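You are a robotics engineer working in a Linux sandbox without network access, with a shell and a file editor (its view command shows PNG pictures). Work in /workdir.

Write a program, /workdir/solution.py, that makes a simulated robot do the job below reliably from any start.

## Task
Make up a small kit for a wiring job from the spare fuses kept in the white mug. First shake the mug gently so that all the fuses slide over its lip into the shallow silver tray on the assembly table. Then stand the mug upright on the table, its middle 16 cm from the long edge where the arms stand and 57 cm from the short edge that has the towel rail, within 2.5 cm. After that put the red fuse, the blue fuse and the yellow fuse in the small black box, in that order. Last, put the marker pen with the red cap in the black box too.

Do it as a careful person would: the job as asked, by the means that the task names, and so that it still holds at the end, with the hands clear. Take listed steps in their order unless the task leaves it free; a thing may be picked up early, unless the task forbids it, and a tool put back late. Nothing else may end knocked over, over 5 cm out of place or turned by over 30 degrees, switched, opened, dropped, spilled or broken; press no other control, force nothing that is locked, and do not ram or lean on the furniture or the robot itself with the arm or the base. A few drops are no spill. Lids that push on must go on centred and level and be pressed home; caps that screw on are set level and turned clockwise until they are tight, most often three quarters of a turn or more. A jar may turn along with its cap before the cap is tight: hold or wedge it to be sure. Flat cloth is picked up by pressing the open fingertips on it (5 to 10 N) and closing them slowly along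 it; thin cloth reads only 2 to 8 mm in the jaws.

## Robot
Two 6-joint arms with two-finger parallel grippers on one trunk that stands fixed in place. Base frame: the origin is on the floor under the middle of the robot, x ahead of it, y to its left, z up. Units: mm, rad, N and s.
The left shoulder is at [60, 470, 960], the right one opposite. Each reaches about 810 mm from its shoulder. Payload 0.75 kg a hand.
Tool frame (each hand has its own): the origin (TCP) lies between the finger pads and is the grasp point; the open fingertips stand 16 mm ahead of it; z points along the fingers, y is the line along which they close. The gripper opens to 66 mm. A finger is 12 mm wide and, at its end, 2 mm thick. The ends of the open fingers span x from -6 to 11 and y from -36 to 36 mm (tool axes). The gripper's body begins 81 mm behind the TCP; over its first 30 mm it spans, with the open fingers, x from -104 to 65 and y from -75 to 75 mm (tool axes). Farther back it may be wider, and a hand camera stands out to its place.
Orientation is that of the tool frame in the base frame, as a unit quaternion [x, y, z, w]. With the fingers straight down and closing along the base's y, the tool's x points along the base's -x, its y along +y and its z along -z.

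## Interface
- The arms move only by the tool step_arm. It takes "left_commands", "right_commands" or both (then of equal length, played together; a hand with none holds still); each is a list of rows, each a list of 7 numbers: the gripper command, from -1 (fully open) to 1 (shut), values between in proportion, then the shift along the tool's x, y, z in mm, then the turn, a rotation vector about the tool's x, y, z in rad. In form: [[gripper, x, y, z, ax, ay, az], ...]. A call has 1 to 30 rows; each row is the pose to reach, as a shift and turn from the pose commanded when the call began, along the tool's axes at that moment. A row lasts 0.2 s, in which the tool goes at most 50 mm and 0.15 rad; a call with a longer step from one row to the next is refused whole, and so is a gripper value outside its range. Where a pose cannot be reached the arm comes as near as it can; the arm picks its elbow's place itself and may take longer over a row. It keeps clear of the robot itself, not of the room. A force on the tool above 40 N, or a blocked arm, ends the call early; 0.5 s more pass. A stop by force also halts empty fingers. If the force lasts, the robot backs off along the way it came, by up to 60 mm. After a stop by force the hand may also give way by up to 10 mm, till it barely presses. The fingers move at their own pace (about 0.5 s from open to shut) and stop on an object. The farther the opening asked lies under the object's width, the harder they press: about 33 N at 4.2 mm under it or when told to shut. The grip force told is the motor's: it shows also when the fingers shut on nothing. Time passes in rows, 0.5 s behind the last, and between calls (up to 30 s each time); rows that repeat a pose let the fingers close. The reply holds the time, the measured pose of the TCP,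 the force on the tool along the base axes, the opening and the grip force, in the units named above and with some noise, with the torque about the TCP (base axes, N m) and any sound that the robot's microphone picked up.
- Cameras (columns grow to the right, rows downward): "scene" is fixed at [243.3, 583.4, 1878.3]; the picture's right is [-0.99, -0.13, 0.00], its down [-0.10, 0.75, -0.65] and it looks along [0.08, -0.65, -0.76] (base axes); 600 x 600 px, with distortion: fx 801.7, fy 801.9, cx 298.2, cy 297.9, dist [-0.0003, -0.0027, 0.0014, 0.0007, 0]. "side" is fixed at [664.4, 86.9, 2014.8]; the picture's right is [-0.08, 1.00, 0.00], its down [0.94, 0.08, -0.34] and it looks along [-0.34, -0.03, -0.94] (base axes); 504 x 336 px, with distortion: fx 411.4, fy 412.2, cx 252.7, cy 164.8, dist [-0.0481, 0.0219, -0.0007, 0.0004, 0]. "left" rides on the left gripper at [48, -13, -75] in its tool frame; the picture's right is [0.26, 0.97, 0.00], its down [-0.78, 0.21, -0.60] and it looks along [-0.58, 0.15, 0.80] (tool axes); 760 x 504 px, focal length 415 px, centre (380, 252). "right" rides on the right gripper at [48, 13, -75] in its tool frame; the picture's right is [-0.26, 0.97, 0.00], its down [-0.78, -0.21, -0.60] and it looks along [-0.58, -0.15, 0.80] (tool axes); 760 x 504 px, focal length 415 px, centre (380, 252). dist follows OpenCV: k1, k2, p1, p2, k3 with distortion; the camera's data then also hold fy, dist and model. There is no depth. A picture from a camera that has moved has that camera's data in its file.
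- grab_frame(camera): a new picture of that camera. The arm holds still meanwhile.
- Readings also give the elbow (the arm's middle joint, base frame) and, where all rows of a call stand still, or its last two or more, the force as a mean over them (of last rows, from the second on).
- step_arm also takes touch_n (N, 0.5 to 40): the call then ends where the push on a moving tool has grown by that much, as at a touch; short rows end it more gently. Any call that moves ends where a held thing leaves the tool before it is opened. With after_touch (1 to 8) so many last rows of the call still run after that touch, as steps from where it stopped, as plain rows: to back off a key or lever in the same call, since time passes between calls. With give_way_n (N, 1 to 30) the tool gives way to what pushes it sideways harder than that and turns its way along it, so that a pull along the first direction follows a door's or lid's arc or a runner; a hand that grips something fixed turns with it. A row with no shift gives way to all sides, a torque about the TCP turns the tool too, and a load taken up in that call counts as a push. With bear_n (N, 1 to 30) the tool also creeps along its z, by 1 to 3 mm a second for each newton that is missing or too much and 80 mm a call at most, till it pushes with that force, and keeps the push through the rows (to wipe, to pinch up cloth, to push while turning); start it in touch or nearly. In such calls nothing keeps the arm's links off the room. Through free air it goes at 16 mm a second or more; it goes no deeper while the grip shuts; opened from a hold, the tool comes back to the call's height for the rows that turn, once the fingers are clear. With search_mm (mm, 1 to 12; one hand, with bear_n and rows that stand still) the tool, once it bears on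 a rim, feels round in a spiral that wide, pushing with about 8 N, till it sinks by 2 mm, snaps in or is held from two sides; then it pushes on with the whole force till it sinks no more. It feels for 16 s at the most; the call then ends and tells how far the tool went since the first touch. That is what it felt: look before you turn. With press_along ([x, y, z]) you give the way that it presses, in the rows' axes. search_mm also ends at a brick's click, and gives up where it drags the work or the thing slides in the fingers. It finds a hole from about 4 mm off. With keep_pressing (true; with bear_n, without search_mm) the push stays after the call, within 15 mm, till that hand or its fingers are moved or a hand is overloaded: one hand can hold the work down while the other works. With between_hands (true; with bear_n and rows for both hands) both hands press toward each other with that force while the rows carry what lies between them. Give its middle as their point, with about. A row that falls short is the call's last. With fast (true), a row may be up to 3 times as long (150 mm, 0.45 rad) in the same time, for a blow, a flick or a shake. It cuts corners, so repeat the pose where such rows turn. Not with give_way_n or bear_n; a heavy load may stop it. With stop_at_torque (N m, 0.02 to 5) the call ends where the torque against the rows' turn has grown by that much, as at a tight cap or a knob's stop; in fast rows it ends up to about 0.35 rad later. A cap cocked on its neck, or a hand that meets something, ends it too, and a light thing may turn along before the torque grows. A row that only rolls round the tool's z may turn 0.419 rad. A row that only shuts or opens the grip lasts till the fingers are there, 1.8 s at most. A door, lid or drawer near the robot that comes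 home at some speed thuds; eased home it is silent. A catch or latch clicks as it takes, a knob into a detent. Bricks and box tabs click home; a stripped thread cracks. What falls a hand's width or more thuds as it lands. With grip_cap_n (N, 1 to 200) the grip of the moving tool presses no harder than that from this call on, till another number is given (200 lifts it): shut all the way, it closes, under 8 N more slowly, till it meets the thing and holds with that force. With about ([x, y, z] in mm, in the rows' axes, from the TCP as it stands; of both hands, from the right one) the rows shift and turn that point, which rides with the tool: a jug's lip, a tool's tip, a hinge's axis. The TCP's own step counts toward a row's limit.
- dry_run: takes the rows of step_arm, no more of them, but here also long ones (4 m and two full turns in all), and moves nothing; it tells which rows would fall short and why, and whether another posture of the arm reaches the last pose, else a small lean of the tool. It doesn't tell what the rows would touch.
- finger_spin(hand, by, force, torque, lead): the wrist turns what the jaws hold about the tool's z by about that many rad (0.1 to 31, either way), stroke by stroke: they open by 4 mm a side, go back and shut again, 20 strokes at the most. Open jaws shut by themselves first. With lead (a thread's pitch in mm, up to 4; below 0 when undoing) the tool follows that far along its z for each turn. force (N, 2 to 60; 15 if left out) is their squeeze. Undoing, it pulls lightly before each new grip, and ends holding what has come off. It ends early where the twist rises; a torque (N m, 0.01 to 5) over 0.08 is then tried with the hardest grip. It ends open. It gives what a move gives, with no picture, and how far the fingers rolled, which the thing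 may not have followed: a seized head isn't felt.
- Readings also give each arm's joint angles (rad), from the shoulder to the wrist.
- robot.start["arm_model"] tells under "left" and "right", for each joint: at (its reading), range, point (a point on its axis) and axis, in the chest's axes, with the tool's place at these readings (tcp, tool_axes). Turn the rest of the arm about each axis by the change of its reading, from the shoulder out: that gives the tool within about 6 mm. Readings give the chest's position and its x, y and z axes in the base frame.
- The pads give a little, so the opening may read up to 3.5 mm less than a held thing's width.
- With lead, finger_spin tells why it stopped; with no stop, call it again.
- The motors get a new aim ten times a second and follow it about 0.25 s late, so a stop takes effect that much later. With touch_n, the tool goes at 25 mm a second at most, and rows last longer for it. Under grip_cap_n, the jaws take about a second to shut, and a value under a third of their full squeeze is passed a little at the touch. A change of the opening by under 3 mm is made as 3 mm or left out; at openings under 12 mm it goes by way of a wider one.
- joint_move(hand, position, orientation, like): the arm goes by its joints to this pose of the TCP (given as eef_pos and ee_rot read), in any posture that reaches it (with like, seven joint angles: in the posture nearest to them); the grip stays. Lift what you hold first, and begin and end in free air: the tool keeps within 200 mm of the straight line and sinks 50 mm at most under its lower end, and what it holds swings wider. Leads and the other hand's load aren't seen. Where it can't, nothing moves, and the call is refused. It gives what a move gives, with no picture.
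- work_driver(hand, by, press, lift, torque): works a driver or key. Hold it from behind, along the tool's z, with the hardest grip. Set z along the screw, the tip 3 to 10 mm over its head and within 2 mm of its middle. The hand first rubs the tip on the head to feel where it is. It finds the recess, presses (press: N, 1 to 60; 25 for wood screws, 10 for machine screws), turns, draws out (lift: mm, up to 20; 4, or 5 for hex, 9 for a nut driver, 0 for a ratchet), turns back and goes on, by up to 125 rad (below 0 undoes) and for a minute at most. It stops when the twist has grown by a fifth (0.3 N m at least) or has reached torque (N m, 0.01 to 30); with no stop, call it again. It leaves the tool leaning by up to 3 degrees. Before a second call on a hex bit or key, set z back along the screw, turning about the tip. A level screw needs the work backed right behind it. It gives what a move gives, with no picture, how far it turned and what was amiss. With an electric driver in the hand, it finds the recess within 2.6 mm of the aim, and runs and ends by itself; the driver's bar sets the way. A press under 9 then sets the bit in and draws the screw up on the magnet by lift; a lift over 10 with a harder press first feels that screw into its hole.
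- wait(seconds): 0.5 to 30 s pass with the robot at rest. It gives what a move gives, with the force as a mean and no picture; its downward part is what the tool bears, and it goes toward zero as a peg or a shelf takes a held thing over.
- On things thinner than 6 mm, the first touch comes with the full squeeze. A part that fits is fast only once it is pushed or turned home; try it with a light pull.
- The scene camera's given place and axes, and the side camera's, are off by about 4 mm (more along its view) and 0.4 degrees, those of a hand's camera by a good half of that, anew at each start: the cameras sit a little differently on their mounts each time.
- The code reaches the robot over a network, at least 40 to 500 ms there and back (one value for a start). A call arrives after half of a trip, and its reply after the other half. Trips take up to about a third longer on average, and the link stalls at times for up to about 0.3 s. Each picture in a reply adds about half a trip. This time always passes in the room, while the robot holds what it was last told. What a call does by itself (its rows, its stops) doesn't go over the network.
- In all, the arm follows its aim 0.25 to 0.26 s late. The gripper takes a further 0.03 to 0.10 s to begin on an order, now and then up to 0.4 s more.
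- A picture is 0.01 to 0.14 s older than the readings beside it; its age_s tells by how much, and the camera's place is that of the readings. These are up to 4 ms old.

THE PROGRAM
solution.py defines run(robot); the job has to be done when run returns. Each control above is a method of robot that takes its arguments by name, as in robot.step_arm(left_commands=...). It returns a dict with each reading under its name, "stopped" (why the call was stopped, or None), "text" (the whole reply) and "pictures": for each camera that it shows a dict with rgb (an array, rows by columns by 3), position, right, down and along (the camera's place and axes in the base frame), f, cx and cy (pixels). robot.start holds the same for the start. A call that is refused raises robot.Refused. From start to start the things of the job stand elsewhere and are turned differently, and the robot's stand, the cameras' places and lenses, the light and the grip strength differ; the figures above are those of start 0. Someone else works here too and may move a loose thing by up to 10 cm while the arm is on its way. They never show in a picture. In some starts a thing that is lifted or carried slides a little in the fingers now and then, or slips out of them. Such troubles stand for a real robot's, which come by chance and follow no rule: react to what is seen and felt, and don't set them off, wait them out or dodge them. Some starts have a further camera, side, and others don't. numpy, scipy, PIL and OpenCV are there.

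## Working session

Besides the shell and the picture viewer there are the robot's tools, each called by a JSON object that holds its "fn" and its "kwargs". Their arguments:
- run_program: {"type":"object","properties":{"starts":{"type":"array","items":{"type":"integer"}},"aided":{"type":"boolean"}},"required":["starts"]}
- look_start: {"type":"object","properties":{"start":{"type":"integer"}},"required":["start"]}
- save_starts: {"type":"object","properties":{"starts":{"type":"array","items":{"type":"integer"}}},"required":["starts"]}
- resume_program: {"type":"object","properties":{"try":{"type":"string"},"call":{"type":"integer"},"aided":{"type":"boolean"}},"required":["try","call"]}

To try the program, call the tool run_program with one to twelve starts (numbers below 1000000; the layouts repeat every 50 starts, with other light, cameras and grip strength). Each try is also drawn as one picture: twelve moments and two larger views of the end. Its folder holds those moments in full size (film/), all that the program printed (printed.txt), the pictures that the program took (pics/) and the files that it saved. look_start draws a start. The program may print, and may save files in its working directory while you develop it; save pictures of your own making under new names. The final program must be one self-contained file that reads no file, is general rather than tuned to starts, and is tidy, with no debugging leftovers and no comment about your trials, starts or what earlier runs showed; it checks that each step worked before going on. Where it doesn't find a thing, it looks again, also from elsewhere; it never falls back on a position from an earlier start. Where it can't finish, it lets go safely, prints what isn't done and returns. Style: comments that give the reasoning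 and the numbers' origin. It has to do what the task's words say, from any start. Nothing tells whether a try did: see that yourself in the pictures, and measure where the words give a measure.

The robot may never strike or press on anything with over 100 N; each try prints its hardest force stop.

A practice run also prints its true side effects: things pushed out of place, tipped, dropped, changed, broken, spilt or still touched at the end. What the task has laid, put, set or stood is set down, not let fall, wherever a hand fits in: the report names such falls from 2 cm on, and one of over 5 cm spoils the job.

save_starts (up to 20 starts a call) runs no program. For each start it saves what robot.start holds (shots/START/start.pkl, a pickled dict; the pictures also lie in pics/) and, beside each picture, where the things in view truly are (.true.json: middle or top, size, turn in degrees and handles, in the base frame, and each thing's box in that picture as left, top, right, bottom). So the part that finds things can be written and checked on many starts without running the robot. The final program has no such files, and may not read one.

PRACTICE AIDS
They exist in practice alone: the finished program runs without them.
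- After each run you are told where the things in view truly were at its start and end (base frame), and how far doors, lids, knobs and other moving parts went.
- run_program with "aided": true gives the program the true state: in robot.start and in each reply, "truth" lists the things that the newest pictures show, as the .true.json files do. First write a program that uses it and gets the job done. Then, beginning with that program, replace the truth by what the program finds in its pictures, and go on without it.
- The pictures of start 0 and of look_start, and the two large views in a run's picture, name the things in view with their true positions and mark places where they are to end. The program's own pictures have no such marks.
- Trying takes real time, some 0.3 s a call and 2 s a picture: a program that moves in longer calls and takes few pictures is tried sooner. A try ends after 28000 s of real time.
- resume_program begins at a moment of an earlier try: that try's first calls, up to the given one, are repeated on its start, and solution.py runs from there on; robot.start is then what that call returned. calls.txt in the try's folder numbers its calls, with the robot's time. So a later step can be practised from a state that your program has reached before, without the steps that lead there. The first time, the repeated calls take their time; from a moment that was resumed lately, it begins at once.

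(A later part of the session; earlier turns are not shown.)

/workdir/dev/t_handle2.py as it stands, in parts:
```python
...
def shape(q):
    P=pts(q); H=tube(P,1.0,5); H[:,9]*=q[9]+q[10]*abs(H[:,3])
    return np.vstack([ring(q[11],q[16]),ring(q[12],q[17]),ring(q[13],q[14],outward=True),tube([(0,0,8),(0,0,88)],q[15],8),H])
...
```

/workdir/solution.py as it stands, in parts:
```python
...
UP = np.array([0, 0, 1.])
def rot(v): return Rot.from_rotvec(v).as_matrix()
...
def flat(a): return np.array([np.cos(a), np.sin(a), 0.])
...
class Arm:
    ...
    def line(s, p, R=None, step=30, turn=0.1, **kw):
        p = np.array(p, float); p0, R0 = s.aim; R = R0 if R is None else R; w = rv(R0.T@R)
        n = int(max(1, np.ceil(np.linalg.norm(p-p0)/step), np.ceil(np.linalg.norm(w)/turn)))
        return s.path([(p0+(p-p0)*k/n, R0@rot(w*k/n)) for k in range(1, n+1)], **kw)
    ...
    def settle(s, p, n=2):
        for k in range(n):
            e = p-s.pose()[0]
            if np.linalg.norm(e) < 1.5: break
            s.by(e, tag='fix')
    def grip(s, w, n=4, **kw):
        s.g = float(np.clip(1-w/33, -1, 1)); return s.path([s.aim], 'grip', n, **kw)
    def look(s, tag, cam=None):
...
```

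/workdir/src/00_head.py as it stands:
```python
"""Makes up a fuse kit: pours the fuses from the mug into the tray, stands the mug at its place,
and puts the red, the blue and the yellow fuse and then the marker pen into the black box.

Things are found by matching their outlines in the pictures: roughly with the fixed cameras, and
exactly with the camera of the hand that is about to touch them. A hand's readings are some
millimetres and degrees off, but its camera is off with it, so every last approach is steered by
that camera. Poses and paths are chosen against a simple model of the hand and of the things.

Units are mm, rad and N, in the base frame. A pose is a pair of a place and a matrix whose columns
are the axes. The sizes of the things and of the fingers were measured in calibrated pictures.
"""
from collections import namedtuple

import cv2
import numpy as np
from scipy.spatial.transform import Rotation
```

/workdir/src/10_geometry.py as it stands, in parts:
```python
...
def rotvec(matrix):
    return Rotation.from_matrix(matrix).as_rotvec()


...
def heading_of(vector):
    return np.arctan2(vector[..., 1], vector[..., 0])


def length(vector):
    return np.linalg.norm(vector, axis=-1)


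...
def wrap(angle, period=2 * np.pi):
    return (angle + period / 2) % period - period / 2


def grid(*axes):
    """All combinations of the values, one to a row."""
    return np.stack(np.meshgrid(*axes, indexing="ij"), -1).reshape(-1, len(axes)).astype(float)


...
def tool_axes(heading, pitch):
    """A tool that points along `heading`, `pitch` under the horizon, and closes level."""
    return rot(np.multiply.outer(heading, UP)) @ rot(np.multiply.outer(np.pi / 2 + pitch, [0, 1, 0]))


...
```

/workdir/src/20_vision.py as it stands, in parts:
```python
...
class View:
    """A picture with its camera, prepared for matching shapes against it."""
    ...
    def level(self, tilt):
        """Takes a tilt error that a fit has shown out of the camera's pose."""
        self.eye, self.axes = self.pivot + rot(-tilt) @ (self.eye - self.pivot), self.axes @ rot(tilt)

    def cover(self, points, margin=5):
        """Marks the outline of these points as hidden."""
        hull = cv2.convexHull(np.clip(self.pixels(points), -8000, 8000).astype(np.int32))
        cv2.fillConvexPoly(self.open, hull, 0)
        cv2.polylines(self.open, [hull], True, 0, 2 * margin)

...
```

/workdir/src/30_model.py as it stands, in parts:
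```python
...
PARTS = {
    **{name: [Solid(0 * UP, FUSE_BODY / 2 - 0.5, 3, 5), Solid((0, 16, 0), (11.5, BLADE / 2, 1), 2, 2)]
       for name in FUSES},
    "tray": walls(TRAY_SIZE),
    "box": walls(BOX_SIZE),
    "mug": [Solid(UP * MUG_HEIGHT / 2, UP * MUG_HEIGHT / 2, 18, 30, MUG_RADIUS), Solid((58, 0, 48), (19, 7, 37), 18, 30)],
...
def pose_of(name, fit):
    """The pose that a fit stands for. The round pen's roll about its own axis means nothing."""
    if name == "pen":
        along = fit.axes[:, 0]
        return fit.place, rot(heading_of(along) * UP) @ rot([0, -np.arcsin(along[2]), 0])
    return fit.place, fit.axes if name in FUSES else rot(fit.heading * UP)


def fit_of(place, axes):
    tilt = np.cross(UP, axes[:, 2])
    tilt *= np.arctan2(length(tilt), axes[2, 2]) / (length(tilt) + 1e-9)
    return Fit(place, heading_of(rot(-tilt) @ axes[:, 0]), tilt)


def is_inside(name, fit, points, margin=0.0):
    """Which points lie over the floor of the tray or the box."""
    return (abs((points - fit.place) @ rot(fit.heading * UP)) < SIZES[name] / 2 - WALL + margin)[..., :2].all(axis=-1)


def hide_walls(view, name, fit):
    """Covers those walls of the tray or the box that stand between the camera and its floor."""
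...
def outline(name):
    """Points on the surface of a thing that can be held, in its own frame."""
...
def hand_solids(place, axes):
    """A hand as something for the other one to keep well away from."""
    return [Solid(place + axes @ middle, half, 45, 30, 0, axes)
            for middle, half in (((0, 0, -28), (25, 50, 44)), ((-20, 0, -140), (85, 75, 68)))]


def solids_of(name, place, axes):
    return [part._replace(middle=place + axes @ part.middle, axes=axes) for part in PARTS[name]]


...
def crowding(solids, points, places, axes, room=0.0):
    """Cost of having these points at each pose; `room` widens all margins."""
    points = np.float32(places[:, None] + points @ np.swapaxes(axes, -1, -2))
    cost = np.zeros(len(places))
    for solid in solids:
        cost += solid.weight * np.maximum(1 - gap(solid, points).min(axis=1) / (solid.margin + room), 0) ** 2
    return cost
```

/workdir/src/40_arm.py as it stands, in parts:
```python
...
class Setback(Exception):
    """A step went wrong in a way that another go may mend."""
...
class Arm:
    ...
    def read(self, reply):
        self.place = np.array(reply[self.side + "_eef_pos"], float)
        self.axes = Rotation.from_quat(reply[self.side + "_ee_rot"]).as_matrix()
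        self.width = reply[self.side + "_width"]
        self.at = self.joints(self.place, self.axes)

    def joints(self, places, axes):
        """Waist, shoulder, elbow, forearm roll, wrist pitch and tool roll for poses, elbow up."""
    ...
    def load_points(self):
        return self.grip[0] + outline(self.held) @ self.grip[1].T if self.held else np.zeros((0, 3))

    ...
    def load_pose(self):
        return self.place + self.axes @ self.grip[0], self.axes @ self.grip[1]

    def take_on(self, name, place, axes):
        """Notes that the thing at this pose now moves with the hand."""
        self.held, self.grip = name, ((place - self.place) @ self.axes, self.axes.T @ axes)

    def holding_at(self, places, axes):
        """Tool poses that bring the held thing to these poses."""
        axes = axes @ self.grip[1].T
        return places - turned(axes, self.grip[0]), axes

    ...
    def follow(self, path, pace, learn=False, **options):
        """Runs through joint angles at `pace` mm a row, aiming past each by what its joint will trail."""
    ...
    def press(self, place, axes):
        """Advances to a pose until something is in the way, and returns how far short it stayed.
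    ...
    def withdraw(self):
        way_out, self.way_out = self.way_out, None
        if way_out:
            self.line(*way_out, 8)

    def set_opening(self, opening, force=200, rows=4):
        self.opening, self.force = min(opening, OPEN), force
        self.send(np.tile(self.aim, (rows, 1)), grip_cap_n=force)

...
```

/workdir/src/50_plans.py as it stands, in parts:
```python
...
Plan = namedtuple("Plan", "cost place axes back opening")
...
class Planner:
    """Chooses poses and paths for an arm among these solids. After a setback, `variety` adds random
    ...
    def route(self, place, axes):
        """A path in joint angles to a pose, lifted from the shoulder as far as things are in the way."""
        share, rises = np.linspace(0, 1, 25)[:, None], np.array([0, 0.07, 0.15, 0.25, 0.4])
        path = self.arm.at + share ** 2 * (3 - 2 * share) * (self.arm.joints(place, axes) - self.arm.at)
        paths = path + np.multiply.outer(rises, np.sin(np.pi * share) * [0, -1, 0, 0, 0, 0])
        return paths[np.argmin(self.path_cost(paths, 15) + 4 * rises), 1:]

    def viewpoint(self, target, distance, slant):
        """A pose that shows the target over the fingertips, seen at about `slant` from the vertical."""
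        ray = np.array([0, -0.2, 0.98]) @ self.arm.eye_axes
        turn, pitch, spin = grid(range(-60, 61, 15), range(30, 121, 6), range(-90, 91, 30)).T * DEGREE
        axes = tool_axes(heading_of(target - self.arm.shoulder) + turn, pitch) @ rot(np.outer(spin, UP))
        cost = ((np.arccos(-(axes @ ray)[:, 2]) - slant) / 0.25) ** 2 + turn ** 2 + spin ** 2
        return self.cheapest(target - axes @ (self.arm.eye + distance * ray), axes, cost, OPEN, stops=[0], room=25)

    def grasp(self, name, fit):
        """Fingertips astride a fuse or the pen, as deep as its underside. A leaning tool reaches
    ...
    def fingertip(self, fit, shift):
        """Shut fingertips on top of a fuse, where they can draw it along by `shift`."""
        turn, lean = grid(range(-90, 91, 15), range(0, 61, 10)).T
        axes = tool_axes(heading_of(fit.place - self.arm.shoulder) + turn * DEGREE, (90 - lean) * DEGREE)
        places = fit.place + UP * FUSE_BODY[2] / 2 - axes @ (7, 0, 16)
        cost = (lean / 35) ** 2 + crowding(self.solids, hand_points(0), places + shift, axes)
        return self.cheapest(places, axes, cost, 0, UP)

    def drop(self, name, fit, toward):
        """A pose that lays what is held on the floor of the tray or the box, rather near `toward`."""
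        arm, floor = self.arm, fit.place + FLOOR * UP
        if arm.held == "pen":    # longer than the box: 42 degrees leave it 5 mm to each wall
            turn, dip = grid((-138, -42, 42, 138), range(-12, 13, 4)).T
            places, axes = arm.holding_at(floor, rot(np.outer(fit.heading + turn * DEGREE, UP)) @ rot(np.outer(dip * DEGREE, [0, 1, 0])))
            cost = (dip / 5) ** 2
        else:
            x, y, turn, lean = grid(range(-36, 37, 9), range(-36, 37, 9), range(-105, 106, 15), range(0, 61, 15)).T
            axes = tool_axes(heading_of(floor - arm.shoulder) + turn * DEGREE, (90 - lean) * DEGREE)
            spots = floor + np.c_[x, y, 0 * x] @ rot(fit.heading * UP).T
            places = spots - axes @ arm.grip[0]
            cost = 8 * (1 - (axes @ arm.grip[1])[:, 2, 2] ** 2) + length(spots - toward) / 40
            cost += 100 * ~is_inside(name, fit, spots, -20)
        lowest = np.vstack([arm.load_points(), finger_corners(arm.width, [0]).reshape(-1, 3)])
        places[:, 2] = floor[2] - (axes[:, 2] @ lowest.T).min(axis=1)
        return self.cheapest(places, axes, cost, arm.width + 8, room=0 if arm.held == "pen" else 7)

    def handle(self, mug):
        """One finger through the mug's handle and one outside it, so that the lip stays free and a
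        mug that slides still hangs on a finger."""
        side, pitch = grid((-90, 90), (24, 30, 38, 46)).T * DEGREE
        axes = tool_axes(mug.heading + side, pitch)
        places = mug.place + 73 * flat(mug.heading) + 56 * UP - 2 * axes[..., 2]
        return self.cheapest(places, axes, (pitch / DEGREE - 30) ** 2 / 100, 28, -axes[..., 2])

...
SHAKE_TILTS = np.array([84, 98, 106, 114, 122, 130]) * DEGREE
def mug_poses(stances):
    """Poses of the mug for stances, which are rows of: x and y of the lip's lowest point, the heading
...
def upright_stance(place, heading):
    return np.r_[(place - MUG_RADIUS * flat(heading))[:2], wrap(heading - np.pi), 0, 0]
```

```bash
cd /workdir; python - <<'E'
p='src/50_plans.py'; s=open(p).read()
s=s.replace('''        places[:, 2] = floor[2] - (axes[:, 2] @ lowest.T).min(axis=1)
''','''        places[:, 2] = floor[2] - (axes[:, 2] @ lowest.T).min(axis=1)
        cost += 0.2 * length(arm.joints(places, axes) - arm.at)
''')
open(p,'w').write(s)
E
cat > src/60_job.py <<'E'


# ----------------------------------------------------------------------------------- the job

FROM_LONG_EDGE, FROM_SHORT_EDGE = 160.0, 570.0
FOUND = 0.68    # true fits have a quality of 0.75 and more, chance ones stay near 0.5
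# How far a hand's camera stands from a thing to find it, and how slanted it looks. The mug shows its
# handle best from aside; into the tray and the box one looks as steeply as the arm can.
SIGHTS = {"mug": (260, 43 * DEGREE), "tray": (260, 10 * DEGREE), "box": (260, 0), "pen": (250, 20 * DEGREE)}


class Job:
    """The left hand works the mug, the right hand fills the box.

    Each step is written as one go that starts from whatever state it finds and returns True once it
    has seen its result; `persist` repeats it after a setback.
    """

    def __init__(self, robot):
        self.robot = robot
        self.left, self.right = self.arms = Arm(robot, "left"), Arm(robot, "right")
        self.things = {}           # the latest fit of everything that has been seen
        self.setbacks = 0          # within the present step
        self.tried = []            # the ways in which that step has gone at a fuse
        self.stance = None         # of the mug in the hand
        self.mug_goal = None       # the pose that it is to be set down in

    def persist(self, step, goes=14):
        self.setbacks, self.tried, troubled = 0, [], False
        for _ in range(goes):
            try:
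                if troubled:
                    self.recover()
                troubled = False
                if step():
                    return True
            except (Setback, self.robot.Refused) as trouble:
                print("Setback:", trouble)
                self.setbacks, troubled = self.setbacks + 1, True
        return False

    def recover(self):
        """Takes stock of what each hand still holds, and gets it out from among things."""
        for arm in self.arms:
            arm.set_opening(arm.opening, arm.force)
            if arm.held and arm.width < 3:
                place, axes = arm.load_pose()
                self.things[arm.held] = Fit(np.r_[place[:2], self.things[arm.held].place[2]], heading_of(axes[:, 0]))
                arm.held = None
            if not arm.held and arm.opening == 0 and arm.width >= 3:
                arm.set_opening(arm.width + 10)
            arm.withdraw()

    # Moving about

    def planner(self, arm, without=()):
        other = self.left if arm is self.right else self.right
        solids = hand_solids(other.place, other.axes)
        for name, fit in self.things.items():
            if name in PARTS and name not in (*without, arm.held, other.held):
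                solids += solids_of(name, *pose_of(name, fit))
        return Planner(arm, solids, min(self.setbacks, 4))

    def travel(self, arm, place, axes):
        if length(place - arm.place) > 15 or length(rotvec(arm.axes.T @ axes)) > 0.1:
            arm.follow(self.planner(arm).route(place, axes), 20 if arm.held else 35)

    def park(self, *arms):
        """In front of its shoulder and well over the table, a hand hides nothing from the fixed cameras."""
        for arm in arms:
            self.travel(arm, np.r_[300, arm.shoulder[1], TABLE + 240], tool_axes(0, np.pi / 2))

    def steer(self, arm, name, plan, stations):
        """Closes in on a planned pose at a thing, and returns that pose as corrected at each station."""
        place, axes = plan.place, plan.axes
        self.travel(arm, place + stations[0] * plan.back, axes)
        if not arm.held:
            arm.set_opening(plan.opening)
        arm.way_out = place + stations[0] * plan.back, axes
        for station, doubt in zip(stations, (1, 0.4)):
            arm.settle(place + station * plan.back, axes, 4 * doubt)
            view, last = arm.look(), self.things[name]
            if arm.held == "pen":
                load = place + axes @ arm.grip[0], axes @ arm.grip[1]
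                self.check_grip(arm, view)
                place, axes = arm.holding_at(*load)
            fit = refine(self.masked(view, name), name, last, 9 * doubt, 6 * DEGREE * doubt,
                         lift=1 + 4 * doubt, tilt=(5 if name in FUSES else 2.5) * DEGREE * doubt)
            if fit.quality < FOUND or fit.seen < 0.2 or length(fit.place - last.place) > 30:
                raise Setback(f"the {name} isn't where it was")
            turn = rot((fit.heading - last.heading) * UP)
            place, axes, self.things[name] = fit.place + turn @ (place - last.place), turn @ axes, fit
        arm.settle(place + stations[-1] * plan.back, axes)
        return place, axes

    # Finding things

    def masked(self, view, name):
        """The view with all that may hide this thing covered."""
        for arm in self.arms:
            if arm.held:
                view.cover(arm.place + arm.load_points() @ arm.axes.T)
        for container in SIZES if name in LOOSE else ():
            hide_walls(view, container, self.things[container])
        return view

    def view_from(self, arm, target, distance, slant):
        plan = self.planner(arm).viewpoint(target, distance, slant)
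        self.travel(arm, plan.place, plan.axes)
        if not arm.held and arm.opening < OPEN:
            arm.set_opening(OPEN)
        return arm.look()

    def fixed_views(self):
        self.park(*self.arms)
        for camera in ("scene", "side"):
            if camera in self.robot.start["pictures"]:
                yield View(self.robot.grab_frame(camera=camera)["pictures"][camera])

    def sweep(self):
        """Views of the table's near strip from the hands, one after the other."""
        for arm, y in ((self.right, -350), (self.right, -150), (self.right, 50), (self.left, 250)):
            self.park(*(other for other in self.arms if other is not arm))
            yield self.view_from(arm, np.array([self.things["edge"].place[0] + 130, y, TABLE]), 380, 25 * DEGREE)

    def pick_out(self, view, name, places):
        """Notes where among these places a thing is, and tells whether it was there at all."""
        pixels = view.pixels(places)
        places = places[((pixels > 0) & (pixels < view.open.shape[::-1])).all(axis=1)]
        if len(places):
            headings = np.arange(0, 180 if name in SIZES else 360, 10 if name != "mug" else 20) * DEGREE
            fit = search(self.masked(view, name), name, places, headings)
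            if fit.quality > FOUND and fit.seen > 0.3:
                self.things[name] = fit
                return True
        return False

    def survey(self, *names):
        """Finds things anywhere on the near half of the table."""
        places = self.things["edge"].place + grid(range(0, 400, 8), range(-640, 500, 8), [0])
        for view in chain(self.fixed_views(), self.sweep()):
            names = [name for name in names if not self.pick_out(view, name, places + (name == "pen") * 9 * UP)]
            if not names:
                return
        raise Setback(f"can't find the {names[0]}")

    def spot(self, view, name):
        """Finds a thing within the 10 cm that someone may have moved it since it was last seen."""
        return self.pick_out(view, name, self.things[name].place + grid(range(-128, 129, 8), range(-128, 129, 8), [0]))

    def locate(self, arm, name):
        """Finds a thing with a hand's camera, and returns a view that has it in the middle."""
        for _ in range(3):
            last = self.things[name]
            view = self.view_from(arm, last.place, *SIGHTS[name])
            if not self.spot(view, name):
                self.survey(name)
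            elif length(self.things[name].place - last.place) < 40:
                return view
        raise Setback(f"can't get a good look at the {name}")

    def fuses_in(self, view, container):
        """The names of the fuses that show in the tray or the box; their fits are noted."""
        fit, names = self.things[container], []
        view.level(fit.tilt)
        hide_walls(view, container, fit)
        for name in FUSES:
            fuse = find_fuse(view, name, fit.place[2] + FLOOR, lambda points: is_inside(container, fit, points, 8))
            if fuse and fuse.quality > FOUND:
                self.things[name] = fuse
                names.append(name)
        return names

    def check_grip(self, arm, view):
        """Measures how the mug or the pen sits in the fingers: it droops, and it may slide."""
        name, (place, axes) = arm.held, arm.load_pose()
        guess = fit_of(place, axes)
        if name == "mug":
            guess = guess._replace(place=arm.place + rot(-guess.tilt) @ (place - arm.place))
        fit = refine(view, name, guess, 5, 4 * DEGREE, 4, 12 * DEGREE)
        if fit.quality > 0.5:
            arm.take_on(name, *(pose_of(name, fit) if name == "pen" else apparent_pose(arm.place, fit)))

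    def get_bearings(self):
        """Finds the table's two edges and the things on it."""
        self.things["edge"] = edge = max(map(find_long_edge, self.fixed_views()), key=lambda fit: fit.quality)
        self.survey("mug", "tray", "box", "pen")
        # No fixed camera shows the corner with the towel rail well; it lies about ahead of the left shoulder.
        along = flat(edge.heading + np.pi / 2)
        above = edge.place + (self.left.shoulder[1] + (90, -90, 250)[self.setbacks % 3]) * along
        self.travel(self.left, above + (10, 0, 240), tool_axes(20 * DEGREE, np.pi / 2))
        corner = search(self.left.look(), "corner", above + grid(range(-40, 41, 5), range(-120, 341, 5), [0]),
                        edge.heading + np.arange(-4, 5, 2) * DEGREE)
        if corner.quality < FOUND:
            raise Setback("can't find the table's corner")
        self.travel(self.left, corner.place + (10, -10, 60), tool_axes(45 * DEGREE, np.pi / 2))
        self.things["corner"] = corner = refine(self.left.look(), "corner", corner, 8, 4 * DEGREE, 4)
        return corner.quality > FOUND

    # The mug

    def mug_shift(self):
        """How far the mug has to move. Each distance is a difference within one camera, whose errors
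        thus drop out: the fixed one shows the long edge, and the left hand's has seen the corner."""
        self.survey("mug", "tray")
        edge, seen = self.things["edge"], self.things["mug"]
        self.locate(self.left, "mug")
        mug, out, along = self.things["mug"], flat(edge.heading), flat(edge.heading + np.pi / 2)
        shift = ((FROM_LONG_EDGE - (seen.place - edge.place) @ out) * out
                 + ((self.things["corner"].place - mug.place) @ along - FROM_SHORT_EDGE) * along)
        # With its handle, the mug's middle lies 19 mm off its axis; this aim suits both. Part of the
        # 25 mm allowed may be spent on keeping clear of the tray.
        shift -= 8 * flat(mug.heading)
        offsets = grid(range(-12, 13, 3), range(-12, 13, 3), [0])
        cost = crowding(solids_of("tray", *pose_of("tray", self.things["tray"])), outline("mug"),
                        seen.place + shift + offsets, np.eye(3), room=12)
        return shift + offsets[np.argmin(cost + (length(offsets) / 8) ** 2)]

    def take_mug(self, shift):
        """Lifts the mug by its handle, to be set down again `shift` away."""
        arm = self.left
        plan = self.planner(arm, ["mug"]).handle(self.things["mug"])
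        place, axes = self.steer(arm, "mug", plan, (80, 40))
        if arm.press(place, axes) > 10:
            raise Setback("a finger didn't get through the handle")
        arm.set_opening(0)
        if not 5 < arm.width < 18:    # the handle is 9 to 12 mm thick
            raise Setback("the fingers missed the handle")
        mug = self.things["mug"]
        seen, leaning = apparent_pose(arm.place, mug)
        arm.take_on("mug", seen, leaning)
        self.mug_goal, self.stance = (seen + shift, leaning), upright_stance(mug.place, mug.heading)
        arm.way_out = None
        arm.line(arm.place + 60 * UP, axes, 6)
        self.check_grip(arm, arm.look())

    def swing_mug(self, stance, pace, **options):
        stances = np.linspace(self.stance, stance, 25)[1:]
        self.left.follow(self.left.joints(*self.left.holding_at(*mug_poses(stances))), pace, **options)
        self.stance = stance

    def pour(self):
        """Shakes the mug out over the tray, while the right hand's camera watches the tray."""
        arm = self.left
        if not arm.held:
            self.take_mug(self.mug_shift())
        watching, stances, stage = None, None, 0
        while stage < len(SHAKE_TILTS):
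            view = self.view_from(self.right, self.things["tray"].place, 350, 45 * DEGREE) if watching is None else self.right.look()
            if not self.spot(view, "tray"):
                raise Setback("lost sight of the tray")
            if watching is None or length((self.things["tray"].place - watching.place)[:2]) > 15:
                watching = self.things["tray"]
                stances, cost = self.planner(arm).pour(self.stance, watching)
                self.swing_mug(np.r_[self.stance[:4], min(self.stance[4], SHAKE_TILTS[0])], 12)
                self.swing_mug(stances[0], 12)
                stage = 1
            else:
                self.swing_mug(stances[stage], 4, wobble=6 * flat(stances[stage, 2]))
                stage += 1
        self.swing_mug(np.r_[self.stance[:4], SHAKE_TILTS[0]], 12)
        self.swing_mug(upright_stance(self.mug_goal[0], heading_of(self.mug_goal[1][:, 0])), 12)
        # A fuse that still doesn't show after a second shaking isn't in the mug either.
        self.tried.append("shaken")
        return len(self.fuses_in(self.locate(self.right, "tray"), "tray")) == len(FUSES) or len(self.tried) > 1

    def stand_mug(self):
        """Sets the mug down at its place, or checks that it stands there."""
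        arm = self.left
        if not arm.held:
            shift = self.mug_shift()
            if length(shift) < 12:
                return True
            self.take_mug(shift)
        self.swing_mug(upright_stance(self.mug_goal[0], heading_of(self.mug_goal[1][:, 0])), 12)
        self.check_grip(arm, arm.look())
        place, axes = arm.holding_at(*self.mug_goal)
        arm.settle(place + 40 * UP, axes)
        arm.way_out = place + 50 * UP, axes
        if arm.press(place - 8 * UP, axes) > 24:
            self.mug_goal = self.mug_goal[0] + 8 * flat(heading_of(place - self.things["tray"].place)), self.mug_goal[1]
            raise Setback("something is in the mug's way")
        arm.set_opening(0, force=4, rows=6)    # a slack grip lets it settle on its foot
        self.things["mug"] = Fit(np.r_[arm.load_pose()[0][:2], TABLE], heading_of(self.mug_goal[1][:, 0]))
        arm.held, arm.way_out = None, (arm.place - 80 * axes[:, 2], axes)
        arm.set_opening(24)
        arm.withdraw()
        return False

    # The box

    def take(self, arm, name, plan):
        """Lifts a fuse or the pen."""
        place, axes = self.steer(arm, name, plan, (70, 30))
        if arm.press(place - 2 * plan.back, axes) > 12:
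            raise Setback(f"a finger landed beside the {name} on something else")
        arm.set_opening(0, force=25 if name == "pen" else 15, rows=6)
        if not plan.opening - 24 < arm.width < plan.opening - 3 or arm.width < 3:
            raise Setback(f"the fingers missed the {name}")
        arm.take_on(name, *pose_of(name, self.things[name]))
        arm.withdraw()
        if arm.width < 3:
            raise Setback(f"the {name} slipped out")

    def put(self, arm, container):
        """Lays what the hand holds on the floor of the tray or the box."""
        name = arm.held
        if self.setbacks and self.tried[-1:] == ["put"]:
            self.locate(arm, container)
        self.tried.append("put")
        fit = self.things[container]
        plan = self.planner(arm).drop(container, fit, self.right.shoulder if container == "tray" else fit.place)
        rim = SIZES[container][2] - FLOOR
        place, axes = self.steer(arm, container, plan, (rim + 40, rim + 14))
        if arm.press(place - 3 * UP, axes) > 22:    # more than two fuses high
            raise Setback(f"the {name} didn't get down into the {container}")
        self.things[name], arm.held = fit_of(*arm.load_pose()), None
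        self.tried.append("let go")
        arm.set_opening(plan.opening)
        arm.withdraw()

    def draw_out(self, arm, name, plan, shift):
        """Draws a fuse away from the walls under the shut fingertips."""
        place, axes = self.steer(arm, name, plan, (70, 30))
        arm.press(place - 5 * UP, axes)
        arm.line(np.r_[(arm.place + shift)[:2], arm.place[2] - 3], axes, 4)
        arm.withdraw()

    def fetch_fuse(self, name):
        """Takes this fuse; or, if it lies badly, does what makes it easiest to take next time."""
        lying = self.fuses_in(self.locate(self.right, "tray"), "tray")
        if name not in lying:
            top = max(lying, key=lambda other: self.things[other].place[2], default=None)
            if top and self.things[top].place[2] > self.things["tray"].place[2] + FLOOR + FUSE_BODY[2]:
                name = top    # it may lie under that one
            else:
                self.find_lost(name)
        fit, ways = self.things[name], []
        for arm, detour in ((self.right, 0), (self.left, 6)):
            self.park(self.left)
            planner = self.planner(arm)
            plan = planner.grasp(name, fit)
            covered = [other for other in lying if 3 < (self.things[other].place - fit.place)[2]
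                       and length((self.things[other].place - fit.place)[:2]) < 25]
            ways.append((plan.cost + detour + 10 * len(covered), "take", arm, name, plan))
            if name not in lying or (ways[0][0] < 6 and not self.tried):
                continue
            for other in set(lying) - {name}:
                if length(self.things[other].place - fit.place) < 60:
                    plan, after = planner.grasp(other, self.things[other]), self.planner(self.right, [other]).grasp(name, fit)
                    ways.append((plan.cost + after.cost + detour + 4, "take", arm, other, plan))
            shift = 30 * flat(heading_of(self.things["tray"].place - fit.place))
            plan = self.planner(arm, [name]).fingertip(fit, shift)
            ways.append((plan.cost + detour + 9, "draw", arm, name, plan, shift))
        _, action, arm, *details = way = min(ways, key=lambda way: way[0] + 4 * self.tried.count(way[1:4]))
        self.tried.append(way[1:4])
        if arm is self.left:
            self.park(self.right)
        (self.take if action == "take" else self.draw_out)(arm, *details)

    def find_lost(self, name):
        """Looks for a fuse on the table: first where it was last known, then all along."""
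        def is_free(points):
            out = (points - self.things["edge"].place) @ flat(self.things["edge"].heading)
            return (out > -10) & (out < 300) & ~is_inside("box", self.things["box"], points)

        last = self.things.get(name, self.things["tray"])
        for view in chain([self.view_from(self.right, last.place, 300, 20 * DEGREE)], self.sweep()):
            place, axes = pose_of("pen", self.things["pen"])
            view.cover(place + outline("pen") @ axes.T, 12)
            fit = find_fuse(view, name, TABLE, is_free)
            if fit and fit.quality > FOUND:
                self.things[name] = fit
                return
        raise Setback(f"can't find the {name}")

    def box_up(self, name):
        """Puts a fuse or the pen in the box, or checks that it is there."""
        for arm in self.arms:
            if arm.held:
                self.put(arm, "box" if arm is self.right and arm.held == name else "tray")
                return False
        self.park(self.left)
        if name in self.fuses_in(self.locate(self.right, "box"), "box"):
            return True
        if name in FUSES:
            self.fetch_fuse(name)
            return False
        self.locate(self.right, name)
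        box, (place, axes) = self.things["box"], pose_of(name, self.things[name])
        ends = place + np.outer((-1, 1), axes[:, 0]) * PEN_SIZE[0] / 2
        if is_inside("box", box, ends, 6).all() and ends[:, 2].max() < box.place[2] + BOX_SIZE[2] - 9:
            return True
        self.take(self.right, name, self.planner(self.right).grasp(name, self.things[name]))
        return False

    def clear_away(self):
        """Sets down whatever is still held, and takes both hands back."""
        self.recover()
        for arm in self.arms:
            if arm.held == "mug":
                self.stand_mug()
            elif arm.held:
                arm.press(np.r_[arm.place[:2], TABLE], arm.axes)
                arm.held, arm.way_out = None, (arm.place + 80 * UP, arm.axes)
                arm.set_opening(arm.width + 10)
                arm.withdraw()
        self.park(*self.arms)
        return True


def run(robot):
    job = Job(robot)
    steps = [("find the table's edges and the things", job.get_bearings),
             ("shake the fuses into the tray", job.pour),
             ("stand the mug at its place", job.stand_mug),
             *[(f"put the {name} in the box", partial(job.box_up, name)) for name in LOOSE],
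             ("check that the mug still stands at its place", job.stand_mug)]
    while steps and job.persist(steps[0][1]):
        steps.pop(0)
    job.persist(job.clear_away, goes=3)
    print("Not done: " + "; ".join(what for what, _ in steps) if steps else "All done.")
E
python - <<'E'
p='/workdir/src/00_head.py'; s=open(p).read()
s=s.replace("from collections import namedtuple\n","from collections import namedtuple\nfrom functools import partial\nfrom itertools import chain\n")
open(p,'w').write(s)
p='/workdir/src/30_model.py'; s=open(p).read()
s=s.replace('''def fit_of(place, axes):''','''def apparent_pose(tcp, fit):
    """A standing thing's pose with the lean that the hand's tilt error lends it."""
    return tcp + rot(fit.tilt) @ (fit.place - tcp), fit.axes


def fit_of(place, axes):''')
open(p,'w').write(s)
E
cat > dev/spy.py <<'E'


# ======================= DEV ONLY =======================
import pickle as _pk, time as _tm, builtins as _bi, traceback as _tb
np.set_printoptions(precision=1, suppress=True, linewidth=250)
_S = dict(T={}, depth=0, clock=0, n=0, log=[], txt=None, setbacks=[], ind=0)
def _say(*a):
    if _S['txt'] is None: _S['txt'] = open('log.txt', 'w')
    _bi.print('%6.1f' % _S['clock'], ' ' * _S['ind'], *a, file=_S['txt'], flush=True)
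def print(*a):
    _say('PRINT', *a); _bi.print('%.0f' % _S['clock'], *[str(x)[:110] for x in a])
def _truth(items):
    T = _S['T']; fs = []
    for o in items:
        n = o['name'] if o['name'] != 'parts tray' else ('tray' if o['size'][2] < 40 else 'box')
        n = 'pen' if n == 'marker pen' else n
        if n == 'fuse': fs.append(o); continue
        if n in ('tray', 'box', 'pen', 'mug') and n in T and n not in [a.held for a in _S['job'].arms] and n not in _S.get('was', ()):
            if np.abs(np.subtract(T[n]['centre'], o['centre'])).max() > 3: _say('MOVED', n, T[n]['centre'], T[n]['yaw'], '->', o['centre'], o['yaw'], o['tilt'])
        T[n] = o
    T['fuses'] = fs; _S['was'] = [a.held for a in _S['job'].arms] if 'job' in _S else []
def _true_fit(n, near=None):
    T = _S['T']
    if n == 'corner' and 'assembly table' in T:
        top = T['assembly table']['top']; return Fit(np.array([top[0] - 412, top[1] + 923, 920.]), 0.), 0
    if n in FUSES:
        if not T.get('fuses'): return None
        c = near.place + 6 * near.axes[:, 1]; o = min(T['fuses'], key=lambda o: length(o['centre'] - c))
        return Fit(np.array(o['centre']) - 6 * near.axes[:, 1], np.radians(o['yaw'])), o['tilt']
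    if n not in T: return None
    o = T[n]; a = np.radians(o['yaw']); c = np.array(o['centre'], float)
    if n == 'mug': c -= 19 * flat(a)
    return Fit(np.array([c[0], c[1], c[2] if n == 'pen' else c[2] - o['size'][2] / 2]), a), o['tilt']
class _Spy:
    def __init__(s, r): s.r = r; s.start = r.start; s.Refused = r.Refused; s.calls = 0
    def step_arm(s, **k):
        r = s.r.step_arm(**k); _S['clock'] = r['clock']; s.calls += 1
        h = 'left' if 'left_commands' in k else 'right'
        extra = [l for l in r['text'].split('\n') if not l.startswith(('left', 'right', 'chest', 'clock', 'stopped', 'truth'))]
        _say('.%d' % s.calls, h[0], len(k[h + '_commands']), np.array(r[h + '_eef_pos']), 'F', np.round(r[h + '_contact_force']), 'w', r[h + '_width'], r[h + '_grasp_force'], r['stopped'] or '', extra or '')
        return r
    def grab_frame(s, camera):
        r = s.r.grab_frame(camera=camera); _S['clock'] = r['clock']; s.calls += 1
        if 'truth' in r: _truth(r['truth'])
        _say('.%d' % s.calls, 'PIC', camera)
        return r
def _draw(view, name, fit, path):
    im = np.ascontiguousarray(view.rgb[..., ::-1]).copy()
    cs, _ = cv2.findContours(view.open, cv2.RETR_LIST, cv2.CHAIN_APPROX_SIMPLE); cv2.drawContours(im, cs, -1, (255, 0, 255), 1)
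    R = fit.axes; o = fit.place if name in LOOSE else view.pivot + rot(fit.tilt) @ (fit.place - view.pivot)
    for m in SHAPES[name]:
        P = o + R @ m[:3]; t = R @ m[3:6]; c = P - view.eye
        if (R @ m[6:9]) @ c > 0 or m[10]: continue
        s = np.cross(t, c); d = length(s); s /= d; r = m[9]
        P = P + np.cross(t, s) * r * r / d + s * r * np.sqrt(max(0, 1 - r * r / d / d))
        if (P - view.eye) @ view.axes[2] < 5: continue
        a, b = (np.clip(view.pixels(np.array([P - 1.2 * t, P + 1.2 * t])) - 0.5, -3000, 3000) * 16).astype(int)
        cv2.line(im, tuple(a), tuple(b), (0, 255, 0), 1, cv2.LINE_AA, 4)
    cv2.putText(im, path + ' %s q%.2f' % (name, fit.quality), (4, 20), 0, 0.7, (0, 255, 255), 2)
    cv2.imwrite(path + '.jpg', im)
def _wrap_fit(f):
    def g(view, name, *a, **k):
        _S['depth'] += 1; t = _tm.process_time()
        try: fit = f(view, name, *a, **k)
        finally: _S['depth'] -= 1
        if _S['depth'] == 0:
            if fit is None: _say('   ', f.__name__, name, None); return fit
            _S['n'] += 1; tf = _true_fit(name, fit)
            per = np.pi / 2 if name in FUSES else 2 * np.pi if name == 'mug' else np.pi
            err = 'ERR %s yaw %.1f ttilt %d' % (fit.place - tf[0].place, np.degrees(wrap(fit.heading - tf[0].heading, per)), tf[1]) if tf else ''
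            _say('   #%d' % _S['n'], f.__name__, name, fit.place, 'h %.0f' % np.degrees(fit.heading), 'tilt', np.degrees(fit.tilt[:2]), 'q %.2f seen %.2f' % (fit.quality, fit.seen), err, '%.1fs' % (_tm.process_time() - t))
            _draw(view, name, fit, 'f%03d' % _S['n'])
            _S['log'].append(dict(n=_S['n'], f=f.__name__, name=name, png=cv2.imencode('.png', view.rgb)[1] if view is not _S.get('lastview') else None, open=np.packbits(view.open), eye=view.eye, axes=view.axes, focal=view.focal, middle=view.middle,
                                  pivot=view.pivot, on_hand=view.on_hand, fit=tuple(fit), args=[tuple(x) if isinstance(x, Fit) else x for x in a if not callable(x) and not (isinstance(x, np.ndarray) and x.size > 500)], kw=k, T=dict(_S['T']),
                                  things={n: tuple(x) for n, x in _S['job'].things.items()}))
            _S['lastview'] = view
        return fit
    return g
refine, search, find_fuse = map(_wrap_fit, (refine, search, find_fuse))
def _short(x):
    if isinstance(x, Arm): return x.side
    if isinstance(x, Plan): return 'Plan(%.1f at %s h %.0f p %.0f open %.0f)' % (x.cost, x.place, np.degrees(heading_of(x.axes[:, 1])) - 90, np.degrees(np.arcsin(np.clip(-x.axes[2, 2], -1, 1))), x.opening)
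    if isinstance(x, (View, Fit)): return '_'
    if isinstance(x, (tuple, list)): return ' '.join(map(_short, x))
    if isinstance(x, np.ndarray) and x.ndim > 1: return '[]'
    if isinstance(x, float): return '%.1f' % x
    return str(x)
def _wrap(cls, n, enter=True):
    f = getattr(cls, n)
    def g(s, *a, **k):
        if enter: _say(n, _short(a))
        _S['ind'] += 1
        try: r = f(s, *a, **k)
        finally: _S['ind'] -= 1
        if r is not None and n not in ('locate', 'view_from'): _say(n, '=', _short(r), ('| off %s' % (s.place - a[0])) if n == 'press' else '')
        if n == 'settle': _say('settled', s.place - a[0], '%.1f' % np.degrees(length(rotvec(s.axes.T @ a[1]))), np.round(s.trail * 1000).astype(int).tolist())
        if n == 'take_mug' or n == 'check_grip' or (n == 'swing_mug'):
            arm = s.left if n != 'check_grip' else a[0]
            if arm.held: p, R = arm.load_pose(); _say('   LOAD', arm.held, p + (R @ [19, 0, 47.5] if arm.held == 'mug' else 0), 'tilt %.1f' % np.degrees(np.arccos(R[2, 2])), 'true(last pic)', {k: _S['T'].get(arm.held, {}).get(k) for k in ('centre', 'tilt', 'yaw')})
        if n == 'fuses_in': _say('   TRUE fuses', [(o['centre'], o['yaw'], o['tilt']) for o in _S['T'].get('fuses', [])])
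        return r
    setattr(cls, n, g)
for _n in 'recover steer survey locate fuses_in check_grip get_bearings mug_shift take_mug swing_mug pour stand_mug take put draw_out fetch_fuse find_lost box_up clear_away'.split(): _wrap(Job, _n)
for _n in 'grasp drop fingertip handle pour viewpoint'.split(): _wrap(Planner, _n, False)
for _n in 'press settle'.split(): _wrap(Arm, _n, False)
_init = Job.__init__
def _init2(s, robot): _init(s, robot); _S['job'] = s
Job.__init__ = _init2
_run = run
def run(robot):
    if 'truth' in robot.start: _truth(robot.start['truth'])
    t = _tm.process_time()
    try: _run(_Spy(robot))
    except Exception: _say(_tb.format_exc()); _bi.print(_tb.format_exc()[-400:])
    finally:
        _pk.dump(_S['log'], open('fits.pkl', 'wb'))
        m, c = _true_fit('mug'), _true_fit('corner')
        if m and c: print('RESULT mug axis', (m[0].place - c[0].place - [160, -570, 0])[:2], 'cpu %.0f' % (_tm.process_time() - t))
E
cat > dev/build.sh <<'E'
#!/bin/bash
# build.sh [dev]
cd /workdir; cat src/*.py > solution.py; [ "$1" = dev ] && cat dev/spy.py >> solution.py; python -c "import ast;ast.parse(open('/workdir/solution.py').read())" && wc -l solution.py
E
chmod +x dev/build.sh; dev/build.sh dev
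```

```text
1345 solution.py
```

{"fn": "run_program", "kwargs": {"starts": [2], "aided": true}}

```text
start 2: the program ran to its end; ended at 1 s after 1 calls; force stops 0; side effects: none; picture: runs/013_start2/film.png
truly, at the start (base frame, mm): mug middle [412.0, 130.0, 967.0], turned -180.0 degrees; parts tray middle [383.0, 21.0, 935.0], turned 179.0 degrees; assembly table top [682.0, -223.0, 920.0], turned -90.0 degrees; fuse middle [432.0, 118.0, 931.0], turned -90.0 degrees; parts tray middle [387.0, -331.0, 947.0], turned 92.0 degrees; fuse middle [432.0, 145.0, 943.0], turned -98.0 degrees; marker pen middle [327.0, -144.0, 929.0], turned -83.0 degrees; radiator cap middle [570.0, 435.0, 935.0], turned -10.0 degrees; sponge middle [585.0, -400.0, 936.0]; cap tester pump handle middle [656.0, 520.0, 1063.0], turned to -0.0 degrees (shut 0.0, open 35.0); cap tester bleed button middle [634.0, 564.0, 941.0], slid to -0.0 (shut 0.0, open 6.0); fuel injector middle [575.0, -170.0, 995.0], turned -90.0 degrees
truly, at the end (base frame, mm): mug middle [412.0, 130.0, 967.0], turned -180.0 degrees; parts tray middle [383.0, 21.0, 935.0], turned 179.0 degrees; assembly table top [682.0, -223.0, 920.0], turned -90.0 degrees; fuse middle [432.0, 118.0, 931.0], turned -90.0 degrees; parts tray middle [387.0, -331.0, 947.0], turned 92.0 degrees; fuse middle [432.0, 145.0, 943.0], turned -98.0 degrees; marker pen middle [327.0, -144.0, 929.0], turned -83.0 degrees; radiator cap middle [570.0, 435.0, 935.0], turned -10.0 degrees; sponge middle [585.0, -400.0, 936.0]; cap tester pump handle middle [656.0, 520.0, 1063.0], turned to -0.0 degrees (shut 0.0, open 35.0); cap tester bleed button middle [634.0, 564.0, 941.0], slid to -0.0 (shut 0.0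, open 6.0); fuel injector middle [575.0, -170.0, 995.0], turned -90.0 degrees
truly, parts that move: cap tester pump handle turns from 0 (shut) to 35 (open) degrees: -0 at the start, -0 to -0 on the way, -0 at the end; cap tester bleed button slides from 0 (shut) to 6 (open) mm: -0 at the start, -0 to -0 on the way, -0 at the end
^^^^^^^^^^^^^^^^^^^^
  File "solution.py", line 923, in fixed_views
    yield View(self.robot.grab_frame(camera=camera)["pictures"][camera])
               ~~~~~~~~~~~~~~~~~~~~~^^^^^^^^^^^^^^^
  File "solution.py", line 1270, in grab_frame
    r = s.r.grab_frame(camera=camera); _S['clock'] = r['clock']; s.calls += 1
                                                     ~^^^^^^^^^
KeyError: 'clock'

0 RESULT mug axis [1. 0.] cpu 0
```

```bash
cd /workdir; sed -i "s/r = s.r.grab_frame(camera=camera); _S\['clock'\] = r\['clock'\]; s.calls/r = s.r.grab_frame(camera=camera); s.calls/" dev/spy.py; dev/build.sh dev; wc -l src/*
```

```text
1345 solution.py
   18 src/00_head.py
   76 src/10_geometry.py
  291 src/20_vision.py
  105 src/30_model.py
  166 src/40_arm.py
  149 src/50_plans.py
  422 src/60_job.py
 1227 total
```

{"fn": "run_program", "kwargs": {"starts": [2], "aided": true}}

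```text
start 2: the program ran to its end; ended at 1000 s after 448 calls; force stops 0; side effects: none; picture: runs/014_start2/film.png
truly, at the start (base frame, mm): mug middle [412.0, 130.0, 967.0], turned -180.0 degrees; parts tray middle [383.0, 21.0, 935.0], turned 179.0 degrees; assembly table top [682.0, -223.0, 920.0], turned -90.0 degrees; fuse middle [432.0, 118.0, 931.0], turned -90.0 degrees; parts tray middle [387.0, -331.0, 947.0], turned 92.0 degrees; fuse middle [432.0, 145.0, 943.0], turned -98.0 degrees; marker pen middle [327.0, -144.0, 929.0], turned -83.0 degrees; radiator cap middle [570.0, 435.0, 935.0], turned -10.0 degrees; sponge middle [585.0, -400.0, 936.0]; cap tester pump handle middle [656.0, 520.0, 1063.0], turned to -0.0 degrees (shut 0.0, open 35.0); cap tester bleed button middle [634.0, 564.0, 941.0], slid to -0.0 (shut 0.0, open 6.0); fuel injector middle [575.0, -170.0, 995.0], turned -90.0 degrees
truly, at the end (base frame, mm): mug middle [427.0, 125.0, 967.0], turned -161.0 degrees; parts tray middle [399.0, 20.0, 935.0], turned 180.0 degrees; assembly table top [682.0, -223.0, 920.0], turned -90.0 degrees; fuse middle [410.0, -319.0, 928.0], turned -79.0 degrees; parts tray middle [388.0, -324.0, 947.0], turned 92.0 degrees; fuse middle [366.0, -327.0, 928.0], turned 118.0 degrees; fuse middle [379.0, -290.0, 928.0], turned 177.0 degrees; marker pen middle [387.0, -324.0, 940.0], turned -48.0 degrees; radiator cap middle [570.0, 435.0, 935.0], turned -10.0 degrees; sponge middle [585.0, -400.0, 936.0]; cap tester pump handle middle [656.0, 520.0, 1063.0], turned to -0.0 degrees (shut 0.0, open 35.0); cap tester bleed button middle [634.0, 564.0, 941.0], slid to -0.0 (shut 0.0, open 6.0); fuel injector middle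 [575.0, -170.0, 995.0], turned -90.0 degrees
truly, parts that move: cap tester pump handle turns from 0 (shut) to 35 (open) degrees: -0 at the start, -0 to -0 on the way, -0 at the end; cap tester bleed button slides from 0 (shut) to 6 (open) mm: -0 at the start, -0 to -0 on the way, -0 at the end; ring filer crank turns from 0 (shut) to 360 (open) degrees: 0 at the start, 0 to 0 on the way, 0 at the end
208 Setback: the red fuse isn't where it was
258 Setback: a finger landed beside the red fuse on something else
286 Setback: the red fuse isn't where it was
549 Setback: the fingers missed the blue fuse
610 Setback: the right arm was stopped: stopped in row 3 (right hand): the held thing left the tool; the commanded pose is 
1000 All done.
1000 RESULT mug axis [15.   1.2] cpu 155
```

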